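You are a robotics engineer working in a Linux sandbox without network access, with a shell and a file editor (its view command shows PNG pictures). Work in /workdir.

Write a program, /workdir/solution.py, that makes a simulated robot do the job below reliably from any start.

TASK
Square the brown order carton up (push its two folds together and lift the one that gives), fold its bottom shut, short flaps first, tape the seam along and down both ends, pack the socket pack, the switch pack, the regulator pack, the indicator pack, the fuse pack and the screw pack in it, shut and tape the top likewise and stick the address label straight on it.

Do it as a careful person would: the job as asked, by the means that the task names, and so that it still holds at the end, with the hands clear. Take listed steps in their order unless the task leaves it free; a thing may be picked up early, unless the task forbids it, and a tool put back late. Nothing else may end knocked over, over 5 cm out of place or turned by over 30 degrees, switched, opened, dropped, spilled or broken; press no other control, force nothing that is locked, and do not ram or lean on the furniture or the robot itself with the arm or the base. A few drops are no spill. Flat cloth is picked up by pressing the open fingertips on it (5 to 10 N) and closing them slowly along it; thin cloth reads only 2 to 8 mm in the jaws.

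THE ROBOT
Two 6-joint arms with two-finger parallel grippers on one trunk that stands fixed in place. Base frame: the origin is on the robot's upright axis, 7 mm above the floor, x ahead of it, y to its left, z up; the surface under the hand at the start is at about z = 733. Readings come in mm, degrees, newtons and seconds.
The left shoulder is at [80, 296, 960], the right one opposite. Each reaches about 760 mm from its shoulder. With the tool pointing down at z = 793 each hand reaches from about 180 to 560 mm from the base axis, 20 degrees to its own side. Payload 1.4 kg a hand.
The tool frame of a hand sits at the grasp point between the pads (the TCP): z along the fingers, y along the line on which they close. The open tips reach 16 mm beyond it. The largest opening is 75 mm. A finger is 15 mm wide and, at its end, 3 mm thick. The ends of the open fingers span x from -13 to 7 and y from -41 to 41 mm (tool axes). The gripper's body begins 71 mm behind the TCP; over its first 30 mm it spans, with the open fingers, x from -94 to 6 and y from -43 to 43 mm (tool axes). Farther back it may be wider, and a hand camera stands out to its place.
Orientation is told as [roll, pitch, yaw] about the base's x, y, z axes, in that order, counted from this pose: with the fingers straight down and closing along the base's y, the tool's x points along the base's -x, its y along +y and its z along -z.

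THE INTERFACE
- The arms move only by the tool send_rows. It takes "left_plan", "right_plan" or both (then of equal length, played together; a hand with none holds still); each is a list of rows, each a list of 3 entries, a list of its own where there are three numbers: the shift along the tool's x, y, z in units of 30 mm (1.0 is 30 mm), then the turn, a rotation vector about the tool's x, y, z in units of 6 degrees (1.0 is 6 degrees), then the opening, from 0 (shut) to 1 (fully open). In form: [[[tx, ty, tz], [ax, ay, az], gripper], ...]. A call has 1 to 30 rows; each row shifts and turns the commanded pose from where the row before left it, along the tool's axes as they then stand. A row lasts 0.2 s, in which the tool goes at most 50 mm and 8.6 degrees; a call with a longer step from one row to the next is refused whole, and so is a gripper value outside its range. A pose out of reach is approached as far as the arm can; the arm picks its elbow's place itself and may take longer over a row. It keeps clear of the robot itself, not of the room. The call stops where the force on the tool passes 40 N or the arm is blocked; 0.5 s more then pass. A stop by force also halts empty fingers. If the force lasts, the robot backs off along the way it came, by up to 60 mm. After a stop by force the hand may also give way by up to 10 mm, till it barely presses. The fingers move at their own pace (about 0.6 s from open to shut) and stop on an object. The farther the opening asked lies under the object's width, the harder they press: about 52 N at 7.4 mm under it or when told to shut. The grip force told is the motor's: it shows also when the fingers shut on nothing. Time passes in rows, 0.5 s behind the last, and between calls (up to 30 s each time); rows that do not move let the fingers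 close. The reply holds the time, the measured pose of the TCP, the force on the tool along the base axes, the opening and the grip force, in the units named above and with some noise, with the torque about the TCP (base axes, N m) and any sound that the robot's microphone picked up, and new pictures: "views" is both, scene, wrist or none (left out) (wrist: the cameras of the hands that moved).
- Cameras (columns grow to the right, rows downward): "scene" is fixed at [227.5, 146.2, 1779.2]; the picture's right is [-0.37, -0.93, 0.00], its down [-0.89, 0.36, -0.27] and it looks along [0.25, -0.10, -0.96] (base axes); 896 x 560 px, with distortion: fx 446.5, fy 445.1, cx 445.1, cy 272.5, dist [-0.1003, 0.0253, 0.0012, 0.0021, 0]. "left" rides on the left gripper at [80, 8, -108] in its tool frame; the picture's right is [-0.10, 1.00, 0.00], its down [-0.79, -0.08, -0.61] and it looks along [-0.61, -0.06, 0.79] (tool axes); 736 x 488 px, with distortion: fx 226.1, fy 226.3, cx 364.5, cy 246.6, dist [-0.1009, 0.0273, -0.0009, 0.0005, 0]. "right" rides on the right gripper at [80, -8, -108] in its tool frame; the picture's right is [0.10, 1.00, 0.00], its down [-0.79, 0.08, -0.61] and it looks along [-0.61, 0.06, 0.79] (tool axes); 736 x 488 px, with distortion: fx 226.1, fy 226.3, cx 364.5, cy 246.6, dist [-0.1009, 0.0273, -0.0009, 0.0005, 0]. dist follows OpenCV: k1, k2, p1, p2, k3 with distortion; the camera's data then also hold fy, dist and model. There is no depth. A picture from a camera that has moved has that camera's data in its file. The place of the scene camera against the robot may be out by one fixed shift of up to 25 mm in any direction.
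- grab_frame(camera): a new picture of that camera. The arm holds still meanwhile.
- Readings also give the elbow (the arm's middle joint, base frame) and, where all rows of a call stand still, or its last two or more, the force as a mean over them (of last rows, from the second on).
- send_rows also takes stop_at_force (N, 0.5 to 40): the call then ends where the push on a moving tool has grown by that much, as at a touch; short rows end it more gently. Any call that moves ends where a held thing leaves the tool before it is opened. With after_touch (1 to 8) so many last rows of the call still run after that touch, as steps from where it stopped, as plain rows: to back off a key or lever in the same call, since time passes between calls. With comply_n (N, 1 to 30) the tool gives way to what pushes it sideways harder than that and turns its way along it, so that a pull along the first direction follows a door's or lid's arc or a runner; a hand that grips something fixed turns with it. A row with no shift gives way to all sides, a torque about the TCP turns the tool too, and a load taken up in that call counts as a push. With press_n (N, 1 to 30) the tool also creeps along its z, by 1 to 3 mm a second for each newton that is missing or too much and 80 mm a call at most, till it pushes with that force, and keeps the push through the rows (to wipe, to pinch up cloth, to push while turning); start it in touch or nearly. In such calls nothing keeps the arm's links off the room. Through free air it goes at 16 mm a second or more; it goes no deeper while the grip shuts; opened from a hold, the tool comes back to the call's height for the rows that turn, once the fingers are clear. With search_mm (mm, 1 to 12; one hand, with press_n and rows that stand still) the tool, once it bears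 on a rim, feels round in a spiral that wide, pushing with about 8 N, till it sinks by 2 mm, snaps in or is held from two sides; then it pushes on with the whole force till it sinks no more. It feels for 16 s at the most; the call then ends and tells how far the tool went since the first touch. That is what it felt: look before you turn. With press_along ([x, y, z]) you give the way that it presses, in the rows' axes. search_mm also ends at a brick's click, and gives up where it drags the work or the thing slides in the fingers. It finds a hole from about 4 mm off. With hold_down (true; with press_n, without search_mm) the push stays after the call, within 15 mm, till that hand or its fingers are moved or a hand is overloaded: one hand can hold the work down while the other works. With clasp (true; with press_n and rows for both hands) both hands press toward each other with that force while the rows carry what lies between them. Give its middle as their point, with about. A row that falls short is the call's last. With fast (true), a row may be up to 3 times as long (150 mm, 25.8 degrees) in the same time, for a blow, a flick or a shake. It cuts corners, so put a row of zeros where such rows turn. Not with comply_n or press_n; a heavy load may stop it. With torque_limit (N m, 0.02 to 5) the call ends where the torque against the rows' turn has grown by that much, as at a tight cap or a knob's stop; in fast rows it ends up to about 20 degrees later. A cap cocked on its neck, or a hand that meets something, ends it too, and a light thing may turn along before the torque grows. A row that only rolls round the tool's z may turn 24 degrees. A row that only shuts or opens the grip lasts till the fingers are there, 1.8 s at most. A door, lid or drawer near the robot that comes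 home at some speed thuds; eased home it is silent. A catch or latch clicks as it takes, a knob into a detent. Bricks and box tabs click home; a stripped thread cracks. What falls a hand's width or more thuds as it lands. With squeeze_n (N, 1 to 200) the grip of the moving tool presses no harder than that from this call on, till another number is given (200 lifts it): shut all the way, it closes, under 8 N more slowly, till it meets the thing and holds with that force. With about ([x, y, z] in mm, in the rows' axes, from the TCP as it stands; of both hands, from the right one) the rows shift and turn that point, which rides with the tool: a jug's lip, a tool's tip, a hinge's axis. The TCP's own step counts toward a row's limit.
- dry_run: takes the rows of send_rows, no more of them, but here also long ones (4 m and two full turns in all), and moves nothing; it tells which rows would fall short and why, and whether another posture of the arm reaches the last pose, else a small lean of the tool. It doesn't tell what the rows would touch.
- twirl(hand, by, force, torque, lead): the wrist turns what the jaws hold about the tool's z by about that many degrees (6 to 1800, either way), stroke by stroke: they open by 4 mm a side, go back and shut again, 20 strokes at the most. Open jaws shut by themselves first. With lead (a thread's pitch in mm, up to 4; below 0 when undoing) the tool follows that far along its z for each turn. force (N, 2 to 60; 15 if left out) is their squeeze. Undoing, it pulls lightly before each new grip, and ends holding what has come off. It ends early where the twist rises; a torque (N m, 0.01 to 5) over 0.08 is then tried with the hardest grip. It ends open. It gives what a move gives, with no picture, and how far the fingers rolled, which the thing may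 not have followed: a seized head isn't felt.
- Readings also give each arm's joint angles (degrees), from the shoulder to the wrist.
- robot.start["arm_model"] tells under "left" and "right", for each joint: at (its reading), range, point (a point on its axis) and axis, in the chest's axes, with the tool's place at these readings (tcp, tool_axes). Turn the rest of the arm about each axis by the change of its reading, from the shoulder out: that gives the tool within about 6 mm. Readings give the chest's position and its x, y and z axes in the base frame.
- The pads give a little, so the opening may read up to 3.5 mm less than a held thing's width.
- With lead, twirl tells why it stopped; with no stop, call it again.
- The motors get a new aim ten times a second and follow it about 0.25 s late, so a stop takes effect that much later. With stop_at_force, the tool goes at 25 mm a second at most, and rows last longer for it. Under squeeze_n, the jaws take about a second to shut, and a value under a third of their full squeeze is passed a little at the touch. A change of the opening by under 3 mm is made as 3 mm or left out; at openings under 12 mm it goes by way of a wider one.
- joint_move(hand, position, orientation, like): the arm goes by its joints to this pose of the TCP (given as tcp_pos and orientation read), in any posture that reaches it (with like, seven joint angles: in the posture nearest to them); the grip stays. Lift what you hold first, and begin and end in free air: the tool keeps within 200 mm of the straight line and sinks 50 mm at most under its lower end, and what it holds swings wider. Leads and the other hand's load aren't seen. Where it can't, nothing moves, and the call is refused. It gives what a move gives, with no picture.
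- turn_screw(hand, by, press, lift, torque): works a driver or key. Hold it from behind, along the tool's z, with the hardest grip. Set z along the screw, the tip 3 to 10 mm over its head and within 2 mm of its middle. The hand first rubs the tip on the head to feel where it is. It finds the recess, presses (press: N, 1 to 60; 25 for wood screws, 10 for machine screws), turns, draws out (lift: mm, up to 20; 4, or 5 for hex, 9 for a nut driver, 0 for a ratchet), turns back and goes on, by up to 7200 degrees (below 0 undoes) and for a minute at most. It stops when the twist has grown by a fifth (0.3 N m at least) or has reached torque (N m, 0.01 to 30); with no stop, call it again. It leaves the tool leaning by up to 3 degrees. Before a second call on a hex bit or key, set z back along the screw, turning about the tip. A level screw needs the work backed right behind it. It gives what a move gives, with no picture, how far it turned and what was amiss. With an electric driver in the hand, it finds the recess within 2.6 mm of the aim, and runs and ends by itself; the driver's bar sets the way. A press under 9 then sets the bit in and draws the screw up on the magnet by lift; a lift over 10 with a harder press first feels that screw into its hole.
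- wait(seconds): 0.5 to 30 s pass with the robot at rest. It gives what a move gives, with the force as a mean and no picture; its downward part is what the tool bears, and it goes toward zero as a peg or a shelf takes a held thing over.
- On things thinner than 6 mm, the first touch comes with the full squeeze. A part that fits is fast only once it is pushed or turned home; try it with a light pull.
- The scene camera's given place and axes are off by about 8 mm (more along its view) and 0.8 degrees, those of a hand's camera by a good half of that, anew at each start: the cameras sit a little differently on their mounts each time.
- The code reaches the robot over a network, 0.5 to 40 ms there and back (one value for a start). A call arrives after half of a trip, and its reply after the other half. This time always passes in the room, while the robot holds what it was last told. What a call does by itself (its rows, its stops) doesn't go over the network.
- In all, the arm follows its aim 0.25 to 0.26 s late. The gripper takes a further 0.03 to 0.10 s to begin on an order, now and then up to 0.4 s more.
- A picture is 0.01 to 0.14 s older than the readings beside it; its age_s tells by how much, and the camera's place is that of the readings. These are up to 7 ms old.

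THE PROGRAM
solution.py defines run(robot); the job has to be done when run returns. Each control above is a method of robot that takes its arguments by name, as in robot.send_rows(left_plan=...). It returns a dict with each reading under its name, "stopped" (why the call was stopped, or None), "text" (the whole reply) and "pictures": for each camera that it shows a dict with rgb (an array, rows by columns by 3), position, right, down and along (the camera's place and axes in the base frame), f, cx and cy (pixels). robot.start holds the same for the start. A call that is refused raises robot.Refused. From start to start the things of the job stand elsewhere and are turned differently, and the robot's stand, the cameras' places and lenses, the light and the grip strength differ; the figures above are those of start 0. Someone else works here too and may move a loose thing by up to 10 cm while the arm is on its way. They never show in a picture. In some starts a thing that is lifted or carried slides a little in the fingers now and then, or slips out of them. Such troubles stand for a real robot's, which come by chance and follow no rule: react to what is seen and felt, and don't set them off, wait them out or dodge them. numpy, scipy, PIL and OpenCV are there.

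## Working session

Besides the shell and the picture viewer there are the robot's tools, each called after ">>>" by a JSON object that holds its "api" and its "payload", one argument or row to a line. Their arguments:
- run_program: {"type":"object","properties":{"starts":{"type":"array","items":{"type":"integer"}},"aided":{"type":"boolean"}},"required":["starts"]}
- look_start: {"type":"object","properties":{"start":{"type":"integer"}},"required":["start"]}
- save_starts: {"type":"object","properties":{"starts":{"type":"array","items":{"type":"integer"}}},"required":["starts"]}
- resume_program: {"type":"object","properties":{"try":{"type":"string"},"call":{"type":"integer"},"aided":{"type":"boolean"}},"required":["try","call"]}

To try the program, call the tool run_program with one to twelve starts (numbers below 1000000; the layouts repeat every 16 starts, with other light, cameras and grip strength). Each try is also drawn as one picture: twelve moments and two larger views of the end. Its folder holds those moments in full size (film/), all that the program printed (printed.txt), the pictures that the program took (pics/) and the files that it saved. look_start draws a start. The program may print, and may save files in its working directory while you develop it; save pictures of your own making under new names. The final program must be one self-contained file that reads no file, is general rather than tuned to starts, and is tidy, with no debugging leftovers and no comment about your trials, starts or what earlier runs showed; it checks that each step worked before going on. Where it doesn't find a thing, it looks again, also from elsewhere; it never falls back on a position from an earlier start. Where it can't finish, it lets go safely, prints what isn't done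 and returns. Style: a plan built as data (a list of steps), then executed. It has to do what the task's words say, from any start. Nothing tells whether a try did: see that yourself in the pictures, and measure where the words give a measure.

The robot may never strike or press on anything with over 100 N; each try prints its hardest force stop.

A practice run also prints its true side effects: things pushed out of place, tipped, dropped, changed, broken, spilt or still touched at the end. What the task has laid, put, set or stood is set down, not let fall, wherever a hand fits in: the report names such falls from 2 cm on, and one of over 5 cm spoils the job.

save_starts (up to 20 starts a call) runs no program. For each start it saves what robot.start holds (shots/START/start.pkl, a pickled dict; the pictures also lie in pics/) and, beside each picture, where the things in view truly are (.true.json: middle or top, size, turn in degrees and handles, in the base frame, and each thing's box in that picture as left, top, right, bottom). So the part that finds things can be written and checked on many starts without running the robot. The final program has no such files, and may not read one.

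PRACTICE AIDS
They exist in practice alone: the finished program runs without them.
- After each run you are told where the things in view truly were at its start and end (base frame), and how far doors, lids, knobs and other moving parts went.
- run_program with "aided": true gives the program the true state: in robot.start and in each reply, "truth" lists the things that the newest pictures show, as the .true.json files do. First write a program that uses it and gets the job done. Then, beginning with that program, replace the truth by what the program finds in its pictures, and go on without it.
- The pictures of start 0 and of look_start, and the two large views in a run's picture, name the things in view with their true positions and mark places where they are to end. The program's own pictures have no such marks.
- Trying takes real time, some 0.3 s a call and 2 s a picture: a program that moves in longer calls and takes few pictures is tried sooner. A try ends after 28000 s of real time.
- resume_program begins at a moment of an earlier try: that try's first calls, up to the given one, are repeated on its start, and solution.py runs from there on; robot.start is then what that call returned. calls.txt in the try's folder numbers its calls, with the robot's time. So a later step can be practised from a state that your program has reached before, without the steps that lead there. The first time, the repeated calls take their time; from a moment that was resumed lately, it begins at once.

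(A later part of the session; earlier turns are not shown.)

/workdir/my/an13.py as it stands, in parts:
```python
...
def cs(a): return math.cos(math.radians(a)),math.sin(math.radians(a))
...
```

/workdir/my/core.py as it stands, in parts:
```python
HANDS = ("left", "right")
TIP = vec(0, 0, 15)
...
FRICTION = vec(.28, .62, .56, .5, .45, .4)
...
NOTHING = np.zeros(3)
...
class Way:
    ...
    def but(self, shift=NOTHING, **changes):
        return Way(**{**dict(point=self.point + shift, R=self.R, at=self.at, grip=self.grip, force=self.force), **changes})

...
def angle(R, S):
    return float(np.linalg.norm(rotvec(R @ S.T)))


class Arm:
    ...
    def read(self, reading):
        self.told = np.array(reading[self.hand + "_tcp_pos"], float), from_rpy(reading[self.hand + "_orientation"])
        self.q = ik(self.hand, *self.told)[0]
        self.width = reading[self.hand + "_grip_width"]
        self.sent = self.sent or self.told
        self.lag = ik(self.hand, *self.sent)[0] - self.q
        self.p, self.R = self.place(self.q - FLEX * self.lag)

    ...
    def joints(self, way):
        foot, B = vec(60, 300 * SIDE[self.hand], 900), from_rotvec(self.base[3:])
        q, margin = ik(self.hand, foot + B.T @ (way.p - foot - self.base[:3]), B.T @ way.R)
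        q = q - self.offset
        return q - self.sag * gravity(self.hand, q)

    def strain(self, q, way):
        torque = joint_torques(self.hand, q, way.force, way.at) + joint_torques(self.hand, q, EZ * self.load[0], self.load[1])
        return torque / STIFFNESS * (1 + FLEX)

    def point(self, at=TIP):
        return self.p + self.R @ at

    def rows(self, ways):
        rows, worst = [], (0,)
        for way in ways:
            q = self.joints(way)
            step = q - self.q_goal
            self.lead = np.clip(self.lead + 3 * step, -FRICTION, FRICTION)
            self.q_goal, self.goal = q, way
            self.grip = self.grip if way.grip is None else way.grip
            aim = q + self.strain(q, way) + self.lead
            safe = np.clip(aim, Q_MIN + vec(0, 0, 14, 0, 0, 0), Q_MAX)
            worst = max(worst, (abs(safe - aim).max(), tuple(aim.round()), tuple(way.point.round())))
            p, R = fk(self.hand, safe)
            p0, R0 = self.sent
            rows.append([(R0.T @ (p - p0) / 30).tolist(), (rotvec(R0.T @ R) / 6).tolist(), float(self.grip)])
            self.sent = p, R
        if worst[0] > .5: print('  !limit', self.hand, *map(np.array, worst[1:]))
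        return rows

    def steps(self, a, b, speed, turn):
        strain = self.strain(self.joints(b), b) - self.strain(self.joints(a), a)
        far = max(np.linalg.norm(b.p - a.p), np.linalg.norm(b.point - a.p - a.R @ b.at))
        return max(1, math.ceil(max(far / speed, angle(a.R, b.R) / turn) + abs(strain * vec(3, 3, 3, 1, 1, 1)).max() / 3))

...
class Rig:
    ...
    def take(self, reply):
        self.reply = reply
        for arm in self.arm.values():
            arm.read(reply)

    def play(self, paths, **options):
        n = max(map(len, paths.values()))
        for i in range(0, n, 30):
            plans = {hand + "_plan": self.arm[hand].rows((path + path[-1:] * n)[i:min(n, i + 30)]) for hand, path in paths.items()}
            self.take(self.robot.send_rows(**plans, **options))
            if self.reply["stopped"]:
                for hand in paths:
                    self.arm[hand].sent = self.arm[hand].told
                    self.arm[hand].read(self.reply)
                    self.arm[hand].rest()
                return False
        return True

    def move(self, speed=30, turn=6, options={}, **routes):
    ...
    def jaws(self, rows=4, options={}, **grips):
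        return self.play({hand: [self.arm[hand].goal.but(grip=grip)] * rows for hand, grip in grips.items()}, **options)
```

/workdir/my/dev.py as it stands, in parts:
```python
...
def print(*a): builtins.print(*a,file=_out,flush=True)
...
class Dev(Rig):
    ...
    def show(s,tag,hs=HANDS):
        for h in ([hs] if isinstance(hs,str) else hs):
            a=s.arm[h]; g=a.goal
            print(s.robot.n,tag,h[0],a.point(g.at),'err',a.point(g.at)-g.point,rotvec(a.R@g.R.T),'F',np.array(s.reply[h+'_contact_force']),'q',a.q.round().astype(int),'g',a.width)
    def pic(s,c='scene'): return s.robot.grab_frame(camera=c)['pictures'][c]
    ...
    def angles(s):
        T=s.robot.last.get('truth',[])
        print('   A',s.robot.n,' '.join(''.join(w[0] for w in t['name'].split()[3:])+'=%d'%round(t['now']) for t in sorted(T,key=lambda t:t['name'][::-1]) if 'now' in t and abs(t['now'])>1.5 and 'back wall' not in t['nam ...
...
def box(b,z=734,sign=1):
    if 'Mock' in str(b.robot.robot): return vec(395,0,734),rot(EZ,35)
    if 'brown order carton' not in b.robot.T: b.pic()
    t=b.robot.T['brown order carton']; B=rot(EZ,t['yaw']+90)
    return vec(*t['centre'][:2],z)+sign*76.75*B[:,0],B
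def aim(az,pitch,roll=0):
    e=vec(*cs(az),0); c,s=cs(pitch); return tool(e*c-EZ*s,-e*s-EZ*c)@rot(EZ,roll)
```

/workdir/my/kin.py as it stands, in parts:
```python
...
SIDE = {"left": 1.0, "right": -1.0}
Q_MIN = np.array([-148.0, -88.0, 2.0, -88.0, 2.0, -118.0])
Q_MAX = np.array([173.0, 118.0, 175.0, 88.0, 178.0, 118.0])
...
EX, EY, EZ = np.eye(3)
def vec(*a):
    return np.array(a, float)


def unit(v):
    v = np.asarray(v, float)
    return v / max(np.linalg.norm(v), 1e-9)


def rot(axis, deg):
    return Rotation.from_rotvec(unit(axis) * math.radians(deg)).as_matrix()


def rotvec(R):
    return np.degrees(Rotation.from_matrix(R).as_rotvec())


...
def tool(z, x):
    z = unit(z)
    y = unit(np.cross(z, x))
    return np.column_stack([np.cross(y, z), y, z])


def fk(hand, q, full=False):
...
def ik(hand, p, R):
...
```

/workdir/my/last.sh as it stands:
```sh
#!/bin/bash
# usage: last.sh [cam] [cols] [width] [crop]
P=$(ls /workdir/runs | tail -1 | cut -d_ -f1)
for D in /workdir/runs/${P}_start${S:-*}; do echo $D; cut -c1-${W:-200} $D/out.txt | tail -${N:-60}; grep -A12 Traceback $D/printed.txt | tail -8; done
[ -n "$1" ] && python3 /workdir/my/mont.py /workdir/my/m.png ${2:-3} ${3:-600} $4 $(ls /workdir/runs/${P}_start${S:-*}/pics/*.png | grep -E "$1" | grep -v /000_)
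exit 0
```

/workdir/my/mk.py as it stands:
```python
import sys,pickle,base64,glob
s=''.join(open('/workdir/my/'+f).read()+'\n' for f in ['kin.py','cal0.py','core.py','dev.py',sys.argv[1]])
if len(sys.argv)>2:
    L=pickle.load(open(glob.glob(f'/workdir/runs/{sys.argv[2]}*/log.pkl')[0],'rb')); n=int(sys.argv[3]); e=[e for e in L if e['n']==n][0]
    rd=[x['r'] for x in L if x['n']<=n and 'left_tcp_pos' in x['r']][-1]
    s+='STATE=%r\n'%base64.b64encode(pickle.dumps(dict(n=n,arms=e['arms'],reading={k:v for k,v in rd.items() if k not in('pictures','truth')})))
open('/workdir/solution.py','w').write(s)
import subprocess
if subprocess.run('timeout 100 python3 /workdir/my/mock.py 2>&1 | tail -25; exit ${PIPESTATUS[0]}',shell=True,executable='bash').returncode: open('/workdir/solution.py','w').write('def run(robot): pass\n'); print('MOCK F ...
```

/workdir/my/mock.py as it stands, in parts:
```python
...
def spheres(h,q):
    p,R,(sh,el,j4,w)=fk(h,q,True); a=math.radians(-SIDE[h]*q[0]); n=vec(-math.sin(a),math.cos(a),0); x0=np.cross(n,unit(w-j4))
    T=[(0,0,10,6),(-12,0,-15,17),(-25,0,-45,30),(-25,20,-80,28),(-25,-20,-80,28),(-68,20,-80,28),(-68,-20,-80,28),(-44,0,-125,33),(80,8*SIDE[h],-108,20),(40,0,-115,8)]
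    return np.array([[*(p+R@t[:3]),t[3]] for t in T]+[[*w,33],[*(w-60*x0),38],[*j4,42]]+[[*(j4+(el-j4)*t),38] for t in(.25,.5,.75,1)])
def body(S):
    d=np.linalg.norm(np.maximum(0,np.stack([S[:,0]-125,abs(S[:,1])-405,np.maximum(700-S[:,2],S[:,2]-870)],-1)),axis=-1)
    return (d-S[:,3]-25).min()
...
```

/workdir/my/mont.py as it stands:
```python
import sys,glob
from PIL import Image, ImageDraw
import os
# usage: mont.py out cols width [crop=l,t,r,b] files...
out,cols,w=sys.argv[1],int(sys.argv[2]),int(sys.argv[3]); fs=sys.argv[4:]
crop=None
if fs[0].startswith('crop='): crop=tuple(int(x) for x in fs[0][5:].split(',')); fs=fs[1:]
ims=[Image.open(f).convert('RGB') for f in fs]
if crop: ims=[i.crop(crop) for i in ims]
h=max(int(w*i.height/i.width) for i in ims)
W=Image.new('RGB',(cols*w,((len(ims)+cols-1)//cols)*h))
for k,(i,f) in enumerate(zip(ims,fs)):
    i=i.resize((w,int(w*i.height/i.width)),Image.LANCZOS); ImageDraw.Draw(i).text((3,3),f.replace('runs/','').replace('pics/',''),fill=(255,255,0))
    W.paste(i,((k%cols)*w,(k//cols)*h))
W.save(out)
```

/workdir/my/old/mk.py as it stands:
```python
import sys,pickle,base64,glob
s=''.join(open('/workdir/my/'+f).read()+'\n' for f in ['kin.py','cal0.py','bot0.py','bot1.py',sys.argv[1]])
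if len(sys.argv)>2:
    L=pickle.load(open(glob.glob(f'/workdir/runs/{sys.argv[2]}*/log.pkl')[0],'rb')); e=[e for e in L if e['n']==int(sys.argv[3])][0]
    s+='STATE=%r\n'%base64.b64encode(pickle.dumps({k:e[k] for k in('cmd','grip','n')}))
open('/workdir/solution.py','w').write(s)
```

View /workdir/start0/pics/000_scene.png

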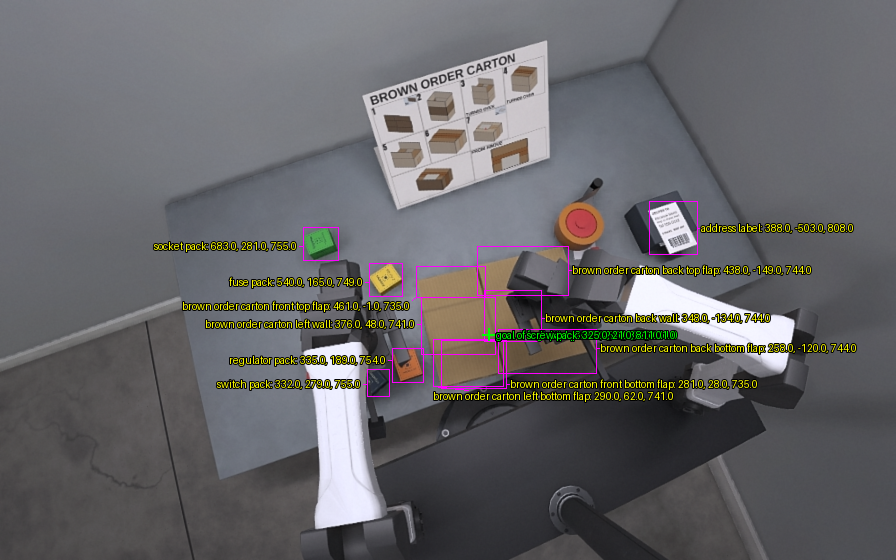

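View /workdir/my/board.png

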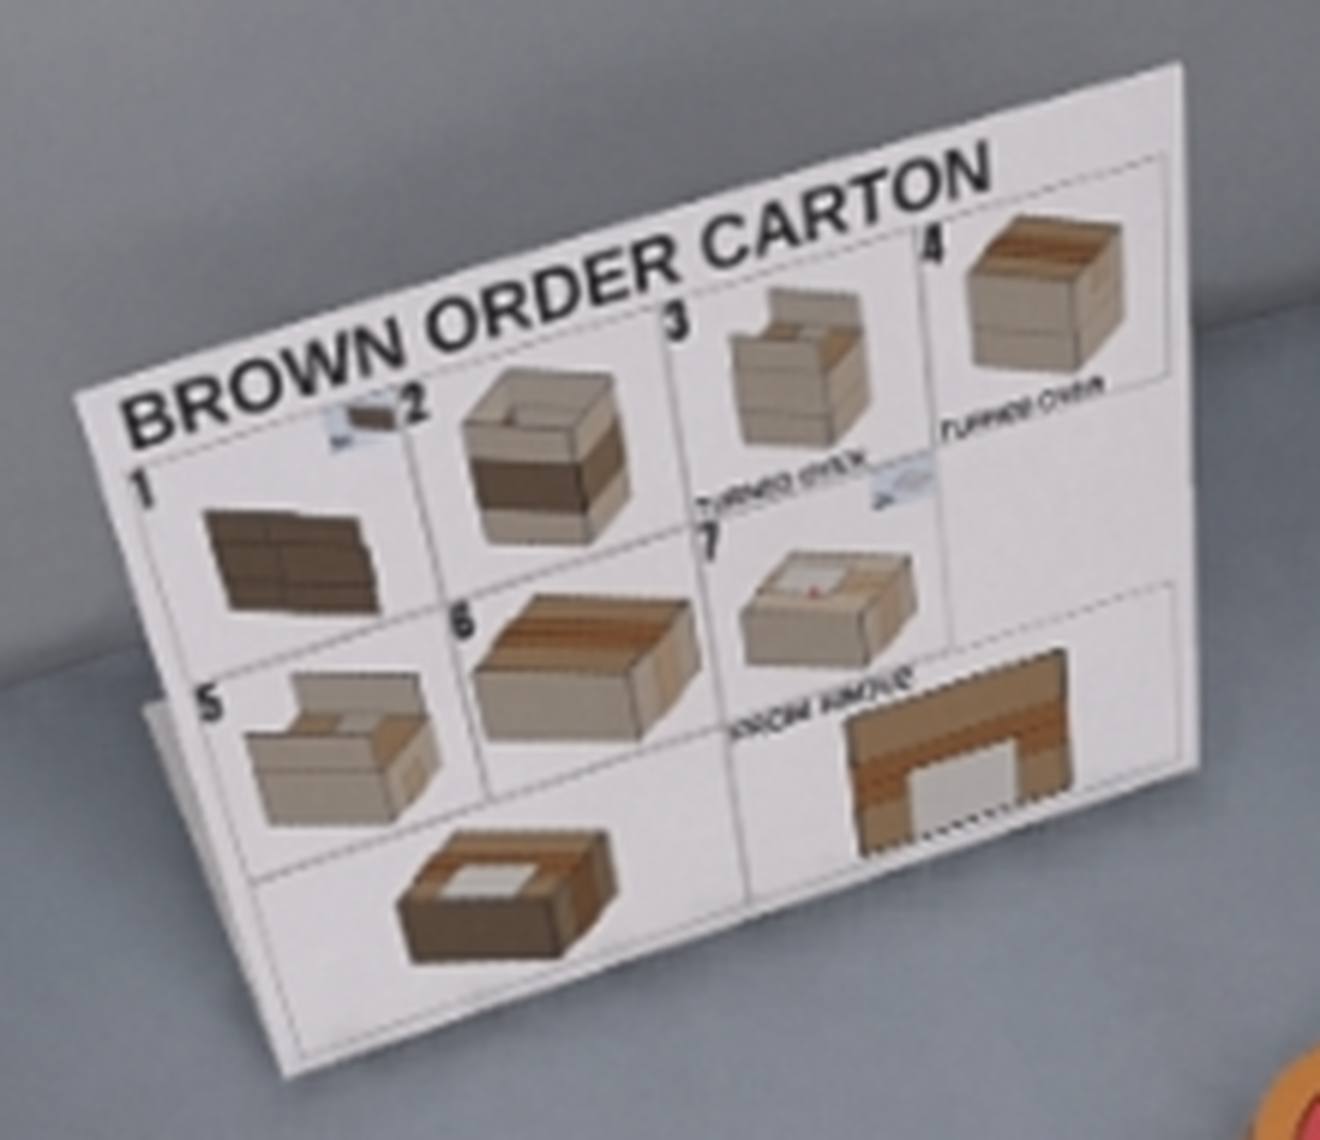

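```bash
cd /workdir; cat my/an13.py; cat runs/037*/out.txt | cut -c1-200; ls runs/037*/pics runs/037*
```

```text
from kin import *
from mock import spheres,body
import itertools
def cs(a): return math.cos(math.radians(a)),math.sin(math.radians(a))
np.set_printoptions(precision=0,suppress=True,linewidth=200)
def poses(c,yaw,beta,rev,h,P,gx=35):
    T=vec(*cs(yaw),0); N=np.cross(EZ,T); Rg=rot(EY,-beta)@rot(EZ,180*rev)@DOWN
    for u,z,tau in P:
        X=-EZ*cs(tau)[0]-T*cs(tau)[1]; G=np.column_stack([X,np.cross(N,X),N])
        yield vec(*c,740+h+z)+u*T+G@vec(gx-234,32,-5),G@Rg
P=[(-126,-50,-12),(-126,8,-12),(0,13,20),(126,8,55),(126,-50,58),(130,-50,35)]
def score(hand,*a):
    m=99
    for p,R in poses(*a):
        q,k=ik(hand,p,R); m=min(m,k)
        if m<-5: return m
        m=min(m,body(spheres(hand,q))/2)
    return m
if __name__=='__main__':
  for hand,rev in(('right',0),('right',1),('left',0)):
    for yaw in range(30,211,15):
        best=(-99,)
        for x,y,beta in itertools.product((330,380,430,480),(-150,-75,0,75,150),(-15,0,15,30,45,60)):
            m=score(hand,(x,y),yaw,beta,rev,185,P)
            if m>best[0] and m>-5: m=min(m,score(hand,(x,y),yaw,beta,rev,113,P)); best=max(best,(round(m),x,y,beta))
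        if best[0]>-5: print(hand,rev,yaw,best,flush=True)
   A 74 lw=87 rw=87 lbf=79 rbf=79 [([347.0, -6.0, 863.0], -81.0, 90)]
   A 75 lw=87 rw=87 lbf=79 rbf=79 [([338.0, -18.0, 863.0], -71.0, 90)]
   A 76 lw=87 rw=87 lbf=79 rbf=79 [([331.0, -38.0, 864.0], -55.0, 90)]
76 yawed l [329.   97.7 893.2] err [ 0.5  0.5 -0.8] [ 0.1 -0.1  0.1] F [-0.7  2.8 -2. ] q [ 11   4 161 -49  29 -23] g 0.0
76 yawed r [461.9 -93.8 894.1] err [-0.5  0.3  0.1] [ 0.1 -0.1 -0.3] F [-0.2 -3.9  0.3] q [  6  32 110  -1  15 -50] g 0.0
   A 78 lw=87 rw=87 lbf=79 rbf=79 [([331.0, -40.0, 863.0], -55.0, 90)]
   A 79 lw=87 rw=87 lbf=79 rbf=79 [([331.0, -40.0, 863.0], -55.0, 90)]
[393.9   4.  734. ] 35.0
   A 80 lw=87 rw=87 lbf=79 rbf=79 [([331.0, -40.0, 863.0], -55.0, 90)]
   A 81 lw=87 rw=87 lbf=79 rbf=79 [([331.0, -40.0, 863.0], -55.0, 90)]
   A 82 lw=87 rw=87 lbf=79 rbf=79 [([331.0, -40.0, 863.0], -55.0, 90)]
15 1.5
   A 83 lw=89 rw=89 bbf=8 lbf=79 rbf=79 fbf=8 [([334.0, -40.0, 863.0], -56.0, 90)]
30 2.7
   A 84 lw=90 rw=90 bbf=15 lbf=79 rbf=80 fbf=11 [([337.0, -38.0, 863.0], -57.0, 90)]
50 3.7
   A 85 lw=90 rw=90 bbf=15 lbf=79 rbf=80 fbf=5 [([341.0, -36.0, 863.0], -61.0, 90)]
85 50 l [464.8  36.8 972.8] err [44.3 14.1 13.6] [ 0.4 -9.4  3.8] F [8.1 5.5 5.8] q [ 21  20  92  34  44 -58] g 0.0
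85 50 r [327.5 -28.2 923.2] err [-39.7 -13.6 -36. ] [-4.1  9.8  1.4] F [-9.4 -5.5  2. ] q [ 35   1 125  15  66 -17] g 0.0
70 4
   A 86 lw=90 rw=90 bbf=16 lbf=79 rbf=80 fbf=11 ftf=-4 [([346.0, -33.0, 863.0], -61.0, 90)]
90 4.5
   A 87 lw=90 rw=90 bbf=16 lbf=80 rbf=80 fbf=12 ftf=-10 [([352.0, -29.0, 863.0], -61.0, 90)]
87 90 l [483.7  37.8 956.4] err [77.8 25.3 35.9] [  0.5 -15.7   7.5] F [ 6.3  9.1 11. ] q [ 23  20  97  24  52 -55] g 0.0
87 90 r [337.7 -18.8 913.5] err [-44.1 -14.3  -7. ] [-1.9  9.8  1.2] F [-10.7 -10.4  13.5] q [ 32  10 116  22  56 -29] g 0.0
95 6
   A 88 lw=90 rw=90 bbf=17 lbf=80 rbf=80 fbf=13 ftf=-12 [([355.0, -28.0, 862.0], -61.0, 90)]
70 0
   A 89 lw=90 bbf=17 lbf=80 rbf=81 fbf=12 ftf=-2 [([345.0, -27.0, 863.0], -62.0, 89)]
30 0
   A 90 lw=89 rw=89 bbf=10 lbf=79 rbf=79 fbf=4 [([336.0, -10.0, 863.0], -65.0, 83)]
   A 92 lw=89 rw=89 bbf=9 lbf=79 rbf=79 fbf=5 [([338.0, -11.0, 863.0], -61.0, 82)]
   A 94 lw=88 rw=88 bbf=6 lbf=79 rbf=79 [([326.0, -84.0, 863.0], -5.0, 90)]
   A 95 lw=88 rw=88 bbf=6 lbf=79 rbf=79 [([326.0, -84.0, 863.0], -5.0, 90)]
   A 96 lw=88 rw=88 bbf=6 lbf=79 rbf=79 [([326.0, -84.0, 863.0], -5.0, 90)]
   A 97 lw=88 bbf=6 lbf=79 rbf=79 [([326.0, -84.0, 863.0], -5.0, 90)]
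97 hold l [322.  124.9 869.1] err [-44.3  28.7 -49.9] [ 8.  11.5  1.4] F [-1.9  1.3  0.9] q [ 26  -1 131  24  69 -26] g 29.9
   T red tape gun centre [590.0, -280.0, 763.0] yaw 2.0 tilt 0 handles [[497.0, -301.0, 763.0]]
   T red tape gun centre [440.0, -299.0, 795.0] yaw 59.0 tilt 3 handles [[406.0, -388.0, 799.0]]
   T red tape gun centre [447.0, -298.0, 763.0] yaw 58.0 tilt 0 handles [[413.0, -387.0, 763.0]]
111 rev r [ 432.1 -352.6  825.3] err [-1.7 -0.7 -2.7] [-0.3  0.1  0.2] F [ 3.3  0.6 -0.7] q [-14  31 102  51  90 106] g 59.8
   T red tape gun centre [447.0, -298.0, 764.0] yaw 58.0 tilt 0 handles [[412.0, -386.0, 764.0]]
   T red tape gun centre [443.0, -297.0, 866.0] yaw 58.0 tilt 1 handles [[408.0, -386.0, 866.0]]
116 up r [ 430.4 -352.6  856.4] err [-3.5 -0.8 -1.6] [-0.3  0.7  0.1] F [-0.7  0.1 -5.4] q [-13  28  99  58  90 106] g 21.8
runs/037_start10:
calls.txt
film
film.png
log.pkl
out.txt
pics
printed.txt
solution.py

runs/037_start10/pics:
087_scene.json
087_scene.png
114_scene.json
114_scene.png
121_left.json
121_left.png
125_right.json
125_right.png
128_right.json
128_right.png
133_right.json
133_right.png
136_right.json
136_right.png
139_right.json
139_right.png
141_right.json
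141_right.png
```

```bash
cd /workdir/my; cat > an15.py <<'E'
from an13 import *
def fork(h,O,yaw,top,a,p,ut=88,side=1):
    B=rot(EZ,yaw); V,U,_=B.T; v=side*V; u=SIDE[h]*U
    o={0:(100,45),1:(41,45),2:(28,29),3:(22,0)}[a]; i={0:(36,0),1:(-23,0),2:(-20,0),3:(-20,0)}[a]
    Po=O+o[0]*v+(top+o[1])*EZ+ut*u; Pi=O+i[0]*v+(top+i[1])*EZ+ut*u
    y=unit(Po-Pi); n=np.cross(y,u); n*=-np.sign(n[2]); c,s=cs(p)
    R=tool(-u*c+n*s,u); return (Po+Pi)/2-15*R[:,2],R
if __name__=='__main__':
  for yaw in(0,15,25,35):
    for c in((400,0),(430,0),(460,0),(430,-60)):
        print(yaw,c,[(p,[round(min(min(ik(h,*fork(h,vec(*c,745),yaw,top,a,p))[1],body(spheres(h,ik(h,*fork(h,vec(*c,745),yaw,top,a,p))[0]))/2) for a in range(4) for top in(205,180,108))) for h in SIDE]) for p in(30,40,50,60)])
E
python3 an15.py
```

```text
0 (400, 0) [(30, [30, 30]), (40, [32, 32]), (50, [34, 34]), (60, [27, 27])]
0 (430, 0) [(30, [30, 30]), (40, [37, 37]), (50, [31, 31]), (60, [24, 24])]
0 (460, 0) [(30, [30, 30]), (40, [33, 33]), (50, [26, 26]), (60, [19, 19])]
0 (430, -60) [(30, [34, 28]), (40, [43, 27]), (50, [35, 24]), (60, [25, 21])]
15 (400, 0) [(30, [19, 13]), (40, [23, 15]), (50, [29, 15]), (60, [37, 13])]
15 (430, 0) [(30, [25, 7]), (40, [29, 9]), (50, [35, 9]), (60, [36, 7])]
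15 (460, 0) [(30, [32, -2]), (40, [35, 1]), (50, [41, 1]), (60, [33, -2])]
15 (430, -60) [(30, [31, -7]), (40, [36, 0]), (50, [43, 4]), (60, [37, 6])]
25 (400, 0) [(30, [14, -12]), (40, [21, -4]), (50, [29, 0]), (60, [39, 2])]
25 (430, 0) [(30, [20, -31]), (40, [26, -17]), (50, [34, -11]), (60, [42, -8])]
25 (460, 0) [(30, [26, -31]), (40, [32, -24]), (50, [39, -20]), (60, [40, -18])]
25 (430, -60) [(30, [28, -40]), (40, [35, -22]), (50, [44, -13]), (60, [42, -7])]
35 (400, 0) [(30, [13, -40]), (40, [22, -32]), (50, [32, -27]), (60, [43, -14])]
35 (430, 0) [(30, [18, -46]), (40, [26, -36]), (50, [36, -27]), (60, [46, -22])]
35 (460, 0) [(30, [24, -75]), (40, [31, -63]), (50, [41, -54]), (60, [44, -45])]
35 (430, -60) [(30, [28, -46]), (40, [37, -38]), (50, [48, -32]), (60, [46, -27])]
```

```bash
cd /workdir/my; cat > e18.py <<'E'
def main(b):
    def P(O,yaw,z,f=0,off=0):
        return {h:Way(O+(116.75+off)*u+z*EZ,aim(k,12),TIP,0,-f*u) for h,k in zip(HANDS,(-75,75+yaw*.3)) for u in [SIDE[h]*rot(EZ,yaw)@EY]}
    O=vec(435.5,1.5,734)
    Y=lambda y,z=160,**k:P(O+vec(-20,0,0)*y/15,y,z,**k)
    b.move(**Y(0,225,off=30)); b.move(**Y(0,off=20)); b.move(8,**Y(0)); b.move(**Y(0,f=3))
    for y in (7,15): b.move(8,4,**Y(y,f=3)); b.angles()
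    b.move(**Y(15)); b.move(**Y(15,off=25)); b.move(**Y(15,230,off=45)); b.angles()
    O,B=box(b) if 'Mock' not in str(b.robot.robot) else (vec(415,0,734),rot(EZ,15)); V,U,_=B.T; print(O,rotvec(B))
    def F(o,i,ut=88,press=0,f=0,p=45,top=181):
        out={}
        for h in HANDS:
            u=SIDE[h]*U; Po,Pi=[O+k[0]*V+(top+k[1])*EZ+ut*u for k in(o,i)]
            y=unit(Po-Pi); n=np.cross(y,u); n*=-np.sign(n[2]); c,s=cs(p); R=tool(-u*c+n*s,u); M=(Po+Pi)/2
            Q=Pi+(Po-Pi)*(f+.01)/(f+press+.02)
            out[h]=Way(Q,R,vec(4,0,15)+R.T@(Q-M),min(1,(np.linalg.norm(Po-Pi)-3)/75),-press*EZ-f*(EZ if o[1]<10 else unit(EZ+V)))
        return out
    b.move(**F((110,75),(46,30),170)); b.jaws(left=1,right=1); b.angles()
    b.move(15,**F((112,70),(48,25))); b.angles(); b.pic('left')
    b.move(8,**F((112,42),(48,-3),press=4)); b.angles(); b.show('in')
    for o,i,f in(((90,42),(26,-3),.3),((65,42),(1,-3),.6),((41,42),(-23,-3),1),((28,28),(-20,-2),1.3),((22,14),(-20,0),1.8),((22,3),(-20,3),5)):
        b.move(8,**F(o,i,press=4 if f<5 else 2,f=f)); b.angles()
        if o[0] in(41,22): b.show(o)
    b.pic('left'); b.pic()
    w=F((25,3),(22,3),f=10)['left']; b.move(8,left=w); b.jaws(left=0); b.angles()
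    A=b.arm['right']
    b.move(right=[A.goal.but(force=NOTHING),A.goal.but(EZ*30-U*70,force=NOTHING,grip=0)]); b.angles()
    def S(a,f=0,off=0,u=-50):
        c,s=cs(a); n=-V*c+EZ*s
        return Way(O-76.75*V+181.5*EZ+u*U+58*(EZ*c+V*s)+(5+off)*n,aim(60+a*.2,35+.1*a),TIP,0,-f*n)
    b.move(right=[S(0,0,30,-170),S(0,0,30)]); b.angles(); b.move(8,right=S(0))
    for a,f in((15,1.2),(30,1.8),(50,2.5),(70,3.2),(90,5),(90,9)):
        b.move(10,right=S(a,f)); b.angles()
    b.show('shut'); b.pic('left'); b.pic()
    b.move(8,left=[F((25,3),(-15,14),f=10)['left'],F((22,3),(-22,3),f=5.5,press=5.5)['left']]); b.angles()
    b.move(right=[S(90),S(90,0,40)]); b.angles(); b.show('hold','left'); b.pic('right')
E
python3 mk.py e18.py 030 69
```

```text
  !limit right [   7.   44.   54.   95.   45. -104.] [ 466. -150.  948.]
Traceback (most recent call last):
  File "/workdir/my/mock.py", line 39, in <module>
    try: G['run'](m)
         ~~~~~~~~^^^
  File "/workdir/solution.py", line 301, in run
    try: main(b)
         ~~~~^^^
  File "/workdir/solution.py", line 347, in main
    b.move(right=[S(0,0,30,-170),S(0,0,30)]); b.angles(); b.move(8,right=S(0))
    ~~~~~~^^^^^^^^^^^^^^^^^^^^^^^^^^^^^^^^^^
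  File "/workdir/solution.py", line 246, in move
    return self.play(paths, **options)
           ~~~~~~~~~^^^^^^^^^^^^^^^^^^
  File "/workdir/solution.py", line 229, in play
    self.take(self.robot.send_rows(**plans, **options))
              ~~~~~~~~~~~~~~~~~~~~^^^^^^^^^^^^^^^^^^^^
  File "/workdir/solution.py", line 265, in call
    r=getattr(s.robot,name)(**kw); s.n+=1; s.last=r
  File "/workdir/my/mock.py", line 23, in send_rows
    if np.linalg.norm(t)*30>50 or np.linalg.norm(a)*6>8.6: raise s.Refused(f'{h} row {i} too long {t} {a}')
                                                           ^^^^^^^^^^^^^^^^^^^^^^^^^^^^^^^^^^^^^^^^^^^^^^^^
Mock.Refused: right row 0 too long [-0.4069623082708773, 1.3113362902507748, -0.158916878996559] [0.12984056019911713, -0.4197429872038636, 1.3882491130856478]
MOCK FAILED
```

>>> {"api": "resume_program", "payload": {
  "try": "030_start10",
  "call": 69,
  "aided": true
}}

```text
start 10: the program ran to its end; ended at 113 s after 0 calls; force stops 0; side effects: none; picture: runs/039_start10/film.png
truly, at the start (base frame, mm): brown order carton middle [489.0, 69.0, 736.0], turned -88.0 degrees; socket pack middle [602.0, 272.0, 756.0], turned 158.0 degrees; brown order carton inside top [442.0, 67.0, 813.0], turned -88.0 degrees; switch pack middle [410.0, 289.0, 756.0], turned -162.0 degrees; regulator pack middle [705.0, 265.0, 755.0], turned -99.0 degrees; indicator pack middle [496.0, 355.0, 748.0], turned 168.0 degrees; fuse pack middle [696.0, 123.0, 750.0], turned -18.0 degrees; screw pack middle [704.0, 338.0, 749.0], turned 59.0 degrees; address label middle [525.0, -463.0, 810.0], turned -125.0 degrees; brown order carton back bottom flap middle [404.0, -84.0, 745.0], turned to 0.0 degrees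 (shut 90.0, open 0.0); brown order carton front bottom flap middle [397.0, 65.0, 736.0], turned to 0.0 degrees (shut 90.0, open 0.0); brown order carton right bottom flap middle [409.0, -119.0, 739.0], turned to -0.0 degrees (shut 90.0, open 0.0); brown order carton left bottom flap middle [400.0, 101.0, 743.0], turned to 0.0 degrees (shut 90.0, open 0.0); brown order carton back wall middle [495.0, -81.0, 745.0], turned to 178.0 degrees (shut 90.0, open 0.0); brown order carton left wall middle [487.0, 104.0, 743.0], turned to 2.0 degrees (shut 90.0, open 0.0); brown order carton back top flap middle [586.0, -77.0, 745.0], turned to 0.0 degrees (shut 90.0, open 0.0)
truly, at the end (base frame, mm): brown order carton middle [359.0, 2.0, 863.0], turned -91.0 degrees; socket pack middle [602.0, 272.0, 756.0], turned 158.0 degrees; switch pack middle [410.0, 289.0, 756.0], turned -162.0 degrees; regulator pack middle [705.0, 265.0, 755.0], turned -99.0 degrees; indicator pack middle [496.0, 355.0, 748.0], turned 168.0 degrees; fuse pack middle [696.0, 123.0, 750.0], turned -18.0 degrees; screw pack middle [704.0, 338.0, 749.0], turned 59.0 degrees; address label middle [525.0, -463.0, 810.0], turned -125.0 degrees; brown order carton left bottom flap middle [436.0, 76.0, 920.0], turned to 79.2 degrees (shut 90.0, open 0.0); brown order carton right bottom flap middle [435.0, -73.0, 920.0], turned to 79.5 degrees (shut 90.0, open 0.0); brown order carton left wall middle [437.0, 113.0, 863.0], turned to 89.9 degrees (shut 90.0, open 0.0); brown order carton right wall middle [434.0, -110.0, 863.0], turned to 89.9 degrees (shut 90.0, open 0.0); brown order carton front bottom flap middle [359.0, 2.0, 955.0], turned to 0.1 degrees (shut 90.0, open 0.0); brown order carton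 back bottom flap middle [512.0, 1.0, 955.0], turned to -0.0 degrees (shut 90.0, open 0.0); brown order carton back wall middle [512.0, 1.0, 863.0], turned to 90.1 degrees (shut 90.0, open 0.0); brown order carton left top flap middle [437.0, 113.0, 776.0], turned to -0.0 degrees (shut 90.0, open 0.0)
truly, parts that move: brown order carton back bottom flap turns from 90 (shut) to 0 (open) degrees: 0 at the start, 0 to 0 on the way, -0 at the end; brown order carton front bottom flap turns from 90 (shut) to 0 (open) degrees: 0 at the start, 0 to 0.1 on the way, 0.1 at the end; brown order carton right bottom flap turns from 90 (shut) to 0 (open) degrees: -0 at the start, -0 to 79.5 on the way, 79.5 at the end; brown order carton left bottom flap turns from 90 (shut) to 0 (open) degrees: 0 at the start, 0 to 79.2 on the way, 79.2 at the end; brown order carton back wall turns from 90 (shut) to 0 (open) degrees: 178 at the start, 90.1 to 178 on the way, 90.1 at the end; brown order carton left wall turns from 90 (shut) to 0 (open) degrees: 2 at the start, 2 to 89.9 on the way, 89.9 at the end; brown order carton back top flap turns from 90 (shut) to 0 (open) degrees: 0 at the start, 0 to 0 on the way, 0 at the end; brown order carton right wall turns from 90 (shut) to 0 (open) degrees: 89.9 at the start, 89.9 to 89.9 on the way, 89.9 at the end
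```

```bash
cd /workdir/my; ./last.sh 'left|right|scene' 3 600
```

```text
/workdir/runs/039_start10cut: /workdir/runs/039_start10/out.txt: No such file or directory
```

View /workdir/my/m.png

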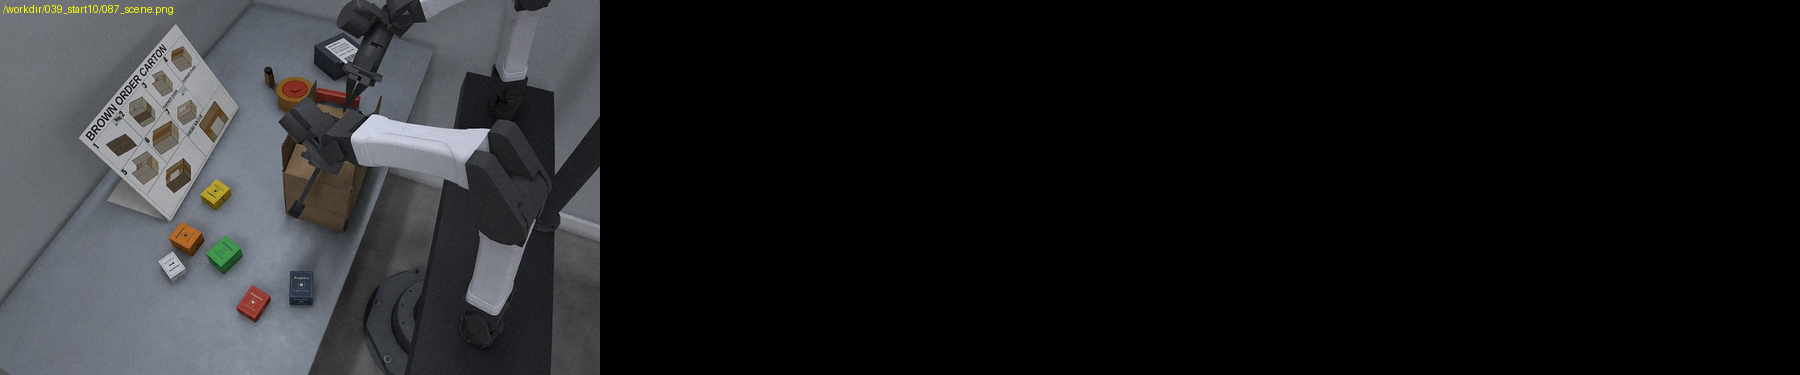

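```bash
cd /workdir/my; python3 - <<'E'
s=open('core.py').read()
i=s.index("    def rows(self, ways):"); j=s.index("    def steps(")
s=s[:i]+'''    def aims(self, ways):
        aims, worst = [ik(self.hand, *self.sent)[0]], (0,)
        for way in ways:
            q = self.joints(way)
            self.lead = np.clip(self.lead + 3 * (q - self.q_goal), -FRICTION, FRICTION)
            self.q_goal, self.goal = q, way
            aim = q + self.strain(q, way) + self.lead
            aims.append(np.clip(aim, Q_MIN + vec(0, 0, 20, 0, 2, 0), Q_MAX))
            worst = max(worst, (abs(aims[-1] - aim).max(), tuple(aim.round()), tuple(way.point.round())))  #DEV
        if worst[0] > .5: print('  !limit', self.hand, *map(np.array, worst[1:]))  #DEV
        return aims

    def stride(self, qa, qb):
        (p, R), (r, S) = fk(self.hand, qa), fk(self.hand, qb)
        return max(np.linalg.norm(p - r) / 46, angle(R, S) / 8)

    def row(self, q, grip):
        (p0, R0), (p, R) = self.sent, fk(self.hand, q)
        self.sent = p, R
        self.grip = self.grip if grip is None else grip
        return [(R0.T @ (p - p0) / 30).tolist(), (rotvec(R0.T @ R) / 6).tolist(), float(self.grip)]

'''+s[j:]
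i=s.index("        for i in range(0, n, 30):"); j=s.index("            self.take(self.robot.send_rows")
s=s[:i]+'''        paths = {hand: (path + path[-1:] * n)[:n] for hand, path in paths.items()}
        aims = {hand: self.arm[hand].aims(path) for hand, path in paths.items()}
        beats = []
        for i in range(n):
            stride = max(self.arm[hand].stride(q[i], q[i + 1]) for hand, q in aims.items())
            parts = 1 if stride < 1 else math.ceil(1.3 * stride)
            beats += [(i, (k + 1) / parts) for k in range(parts)]
        for first in range(0, len(beats), 30):
            plans = {hand + "_plan": [self.arm[hand].row(q[i] + (q[i + 1] - q[i]) * t, paths[hand][i].grip) for i, t in beats[first:first + 30]] for hand, q in aims.items()}
'''+s[j:]
open('core.py','w').write(s)
E
sed -i 's/A.goal.but(EZ\*30-U\*70,force=NOTHING,grip=0)/F((25,25),(22,25),150,p=30)["right"]/' e18.py; python3 mk.py e18.py 030 69
```

```text
  !limit right [   4.   57.   38.  107.   30. -114.] [ 477. -139.  940.]
  !limit right [   3.   42.   62.   89.   29. -104.] [ 460. -144.  947.]
```

```bash
cd /workdir/my; sed -i 's/F((25,25),(22,25),150,p=30)\["right"\]/Way(O-20*V-140*U+215*EZ,aim(85,45),TIP,0)/' e18.py; python3 mk.py e18.py 030 69
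```

```text
(no output)
```

>>> {"api": "resume_program", "payload": {
  "try": "030_start10",
  "call": 69,
  "aided": true
}}

```text
start 10: the program ran to its end; ended at 156 s after 38 calls; force stops 0; side effects: do carton back is still touched; do carton left bottom is still touched; do carton back bottom is still touched; do carton right bottom is still touched; picture: runs/040_start10/film.png
truly, at the start (base frame, mm): brown order carton middle [489.0, 69.0, 736.0], turned -88.0 degrees; socket pack middle [602.0, 272.0, 756.0], turned 158.0 degrees; brown order carton inside top [442.0, 67.0, 813.0], turned -88.0 degrees; switch pack middle [410.0, 289.0, 756.0], turned -162.0 degrees; regulator pack middle [705.0, 265.0, 755.0], turned -99.0 degrees; indicator pack middle [496.0, 355.0, 748.0], turned 168.0 degrees; fuse pack middle [696.0, 123.0, 750.0], turned -18.0 degrees; screw pack middle [704.0, 338.0, 749.0], turned 59.0 degrees; address label middle [525.0, -463.0, 810.0], turned -125.0 degrees; brown order carton back bottom flap middle [404.0, -84.0, 745.0], turned to 0.0 degrees (shut 90.0, open 0.0); brown order carton front bottom flap middle [397.0, 65.0, 736.0], turned to 0.0 degrees (shut 90.0, open 0.0); brown order carton right bottom flap middle [409.0, -119.0, 739.0], turned to -0.0 degrees (shut 90.0, open 0.0); brown order carton left bottom flap middle [400.0, 101.0, 743.0], turned to 0.0 degrees (shut 90.0, open 0.0); brown order carton back wall middle [495.0, -81.0, 745.0], turned to 178.0 degrees (shut 90.0, open 0.0); brown order carton left wall middle [487.0, 104.0, 743.0], turned to 2.0 degrees (shut 90.0, open 0.0); brown order carton back top flap middle [586.0, -77.0, 745.0], turned to 0.0 degrees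 (shut 90.0, open 0.0)
truly, at the end (base frame, mm): brown order carton middle [227.0, 50.0, 890.0], turned -98.0 degrees; socket pack middle [602.0, 272.0, 756.0], turned 158.0 degrees; brown order carton inside top [309.0, 40.0, 926.0], turned -98.0 degrees; switch pack middle [410.0, 289.0, 756.0], turned -162.0 degrees; regulator pack middle [705.0, 265.0, 755.0], turned -99.0 degrees; indicator pack middle [496.0, 355.0, 748.0], turned 168.0 degrees; fuse pack middle [696.0, 123.0, 750.0], turned -18.0 degrees; screw pack middle [704.0, 338.0, 749.0], turned 59.0 degrees; address label middle [525.0, -463.0, 810.0], turned -125.0 degrees; brown order carton left bottom flap middle [317.0, 121.0, 896.0], turned to 134.3 degrees (shut 90.0, open 0.0); brown order carton right bottom flap middle [298.0, -36.0, 925.0], turned to 102.5 degrees (shut 90.0, open 0.0); brown order carton left wall middle [319.0, 146.0, 872.0], turned to 88.3 degrees (shut 90.0, open 0.0); brown order carton right wall middle [286.0, -74.0, 887.0], turned to 88.3 degrees (shut 90.0, open 0.0); brown order carton back bottom flap middle [390.0, 26.0, 959.0], turned to 0.8 degrees (shut 90.0, open 0.0); brown order carton back wall middle [377.0, 22.0, 869.0], turned to 91.7 degrees (shut 90.0, open 0.0); brown order carton left top flap middle [306.0, 141.0, 786.0], turned to 1.5 degrees (shut 90.0, open 0.0)
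truly, parts that move: brown order carton back bottom flap turns from 90 (shut) to 0 (open) degrees: 0 at the start, -2.2 to 9.8 on the way, 0.8 at the end; brown order carton front bottom flap turns from 90 (shut) to 0 (open) degrees: 0 at the start, 0 to 0.1 on the way, 0.1 at the end; brown order carton right bottom flap turns from 90 (shut) to 0 (open) degrees: -0 at the start, -0 to 122.1 on the way, 102.5 at the end; brown order carton left bottom flap turns from 90 (shut) to 0 (open) degrees: 0 at the start, 0 to 134.4 on the way, 134.3 at the end; brown order carton back wall turns from 90 (shut) to 0 (open) degrees: 178 at the start, 90.1 to 178 on the way, 91.7 at the end; brown order carton left wall turns from 90 (shut) to 0 (open) degrees: 2 at the start, 2 to 89.9 on the way, 88.3 at the end; brown order carton back top flap turns from 90 (shut) to 0 (open) degrees: 0 at the start, 0 to 0 on the way, 0 at the end; brown order carton right wall turns from 90 (shut) to 0 (open) degrees: 89.9 at the start, 87 to 89.9 on the way, 88.3 at the end
```

```bash
cd /workdir/my; ./last.sh 'left|right|scene' 3 600
```

```text
/workdir/runs/040_start10
   A 74 lw=88 rw=88 lbf=79 rbf=79 [([350.0, -2.0, 864.0], -84.0, 90)]
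   A 75 lw=87 rw=87 lbf=79 rbf=79 [([340.0, -14.0, 863.0], -76.0, 90)]
   A 78 lw=87 rw=87 lbf=79 rbf=79 [([340.0, -14.0, 863.0], -75.0, 90)]
[414.1   5.9 734. ] [ 0.  0. 15.]
   A 80 lw=87 rw=87 lbf=79 rbf=79 [([340.0, -14.0, 863.0], -75.0, 90)]
   A 81 lw=87 rw=87 lbf=79 rbf=79 [([340.0, -14.0, 863.0], -75.0, 90)]
   A 83 lw=87 rw=87 lbf=111 rbf=113 [([342.0, -14.0, 863.0], -76.0, 90)]
83 in l [436.8 103.  912.4] err [-1.1 -0.4  0.3] [0.2 0.1 0.3] F [-1.5  1.2  6.6] q [ 23   3 128  -4  73 -57] g 74.6
83 in r [482.9 -70.7 907.3] err [-0.5 -4.  -4.8] [-1.   0.6 -0.8] F [ 2.2 -0.6  4.3] q [ 17  27  94  26  47 -90] g 74.6
   A 84 lw=87 rw=87 lbf=111 rbf=116 [([324.0, -18.0, 863.0], -76.0, 90)]
   A 85 lw=87 rw=87 lbf=111 rbf=116 [([300.0, -23.0, 863.0], -76.0, 90)]
   A 86 lw=87 rw=87 lbf=112 rbf=118 [([278.0, -27.0, 863.0], -77.0, 90)]
86 (41, 42) l [386.9  89.8 921.6] err [5.3 1.5 0.6] [ 0.2 -0.7  0.6] F [ 2.6 -0.1  4.5] q [ 32  -9 139  -5  81 -52] g 74.4
86 (41, 42) r [429.6 -84.2 914.2] err [ 2.4 -2.4 -6.9] [-0.9  0.1 -0.9] F [4.1 1.1 3.1] q [ 18  13 114  19  47 -89] g 74.6
   A 87 lw=87 rw=87 bbf=8 lbf=103 rbf=107 [([270.0, -34.0, 863.0], -74.0, 90)]
   A 88 lw=87 rw=87 bbf=2 lbf=117 rbf=121 [([261.0, -31.0, 860.0], -75.0, 88)]
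88 (22, 14) l [376.   86.3 911. ] err [-8.7 -2.8 -8.4] [-0.3  2.6 -0.6] F [-1.2 -0.3  3.2] q [ 28  -3 130  10  67 -45] g 40.9
88 (22, 14) r [421.1 -82.4 908.9] err [ -9.1  -1.4 -10.5] [-0.5  2.5 -0.2] F [-3.5  1.2  1.6] q [ 18  22  98  45  45 -88] g 41.6
   A 89 lw=87 rw=87 bbf=-2 lbf=121 rbf=121 [([274.0, -33.0, 863.0], -74.0, 90)]
89 (22, 3) l [390.4  91.9 906.7] err [-10.6  -1.6 -11.3] [0.4 2.9 0.2] F [-0.6 -2.1  3.6] q [ 22   8 117  27  56 -42] g 37.8
89 (22, 3) r [440.7 -83.1 903. ] err [ -5.8  -6.5 -15. ] [-2.1  2.  -0.4] F [-4.8 -0.9  3.2] q [ 17  39  70  74  45 -89] g 38.5
   A 93 lw=88 rw=88 lbf=115 rbf=122 [([274.0, -30.0, 869.0], -75.0, 92)]
   A 94 lw=87 rw=87 lbf=114 rbf=105 [([256.0, -34.0, 875.0], -84.0, 90)]
   A 95 lw=87 rw=87 bbf=6 lbf=115 rbf=105 [([191.0, 6.0, 904.0], -100.0, 96)]
   A 97 lw=87 rw=87 bbf=6 lbf=119 rbf=104 [([207.0, 28.0, 900.0], -99.0, 98)]
   A 98 lw=87 rw=87 bbf=6 lbf=120 rbf=104 [([214.0, 24.0, 901.0], -97.0, 99)]
   A 99 lw=87 rw=87 bbf=7 lbf=123 rbf=104 [([226.0, 20.0, 901.0], -92.0, 99)]
   A 100 lw=87 rw=87 bbf=8 lbf=122 rbf=104 ltf=3 [([236.0, 17.0, 903.0], -89.0, 101)]
   A 101 lw=87 rw=87 bbf=10 lbf=121 rbf=104 ltf=3 [([244.0, 10.0, 904.0], -85.0, 102)]
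   A 102 lw=87 rw=87 bbf=10 lbf=120 rbf=104 ltf=3 [([244.0, 9.0, 904.0], -85.0, 102)]
102 shut l [398.7 109.5 898.2] err [-16.8  12.2 -19.8] [ 1.1  4.2 -2.1] F [-0.2  5.7  6.7] q [ 18  12 112  33  53 -49] g 6.2
102 shut r [415.1 -64.1 938.6] err [  6.1 -16.8  18.1] [ 1.1 -1.3  0.1] F [  1.8 -13.1  17.8] q [ 21  16 102  35  52 -49] g 9.9
   A 105 lw=88 rw=88 bbf=4 lbf=126 rbf=103 [([231.0, 61.0, 885.0], -99.0, 101)]
   A 106 lw=88 rw=88 lbf=134 rbf=102 [([227.0, 50.0, 890.0], -98.0, 98)]
106 hold l [390.7 112.4 893.4] err [ -0.7  21.6 -24.6] [5.2 2.5 3.8] F [5.9 1.5 3.4] q [ 21   8 117  27  61 -42] g 42.0
```

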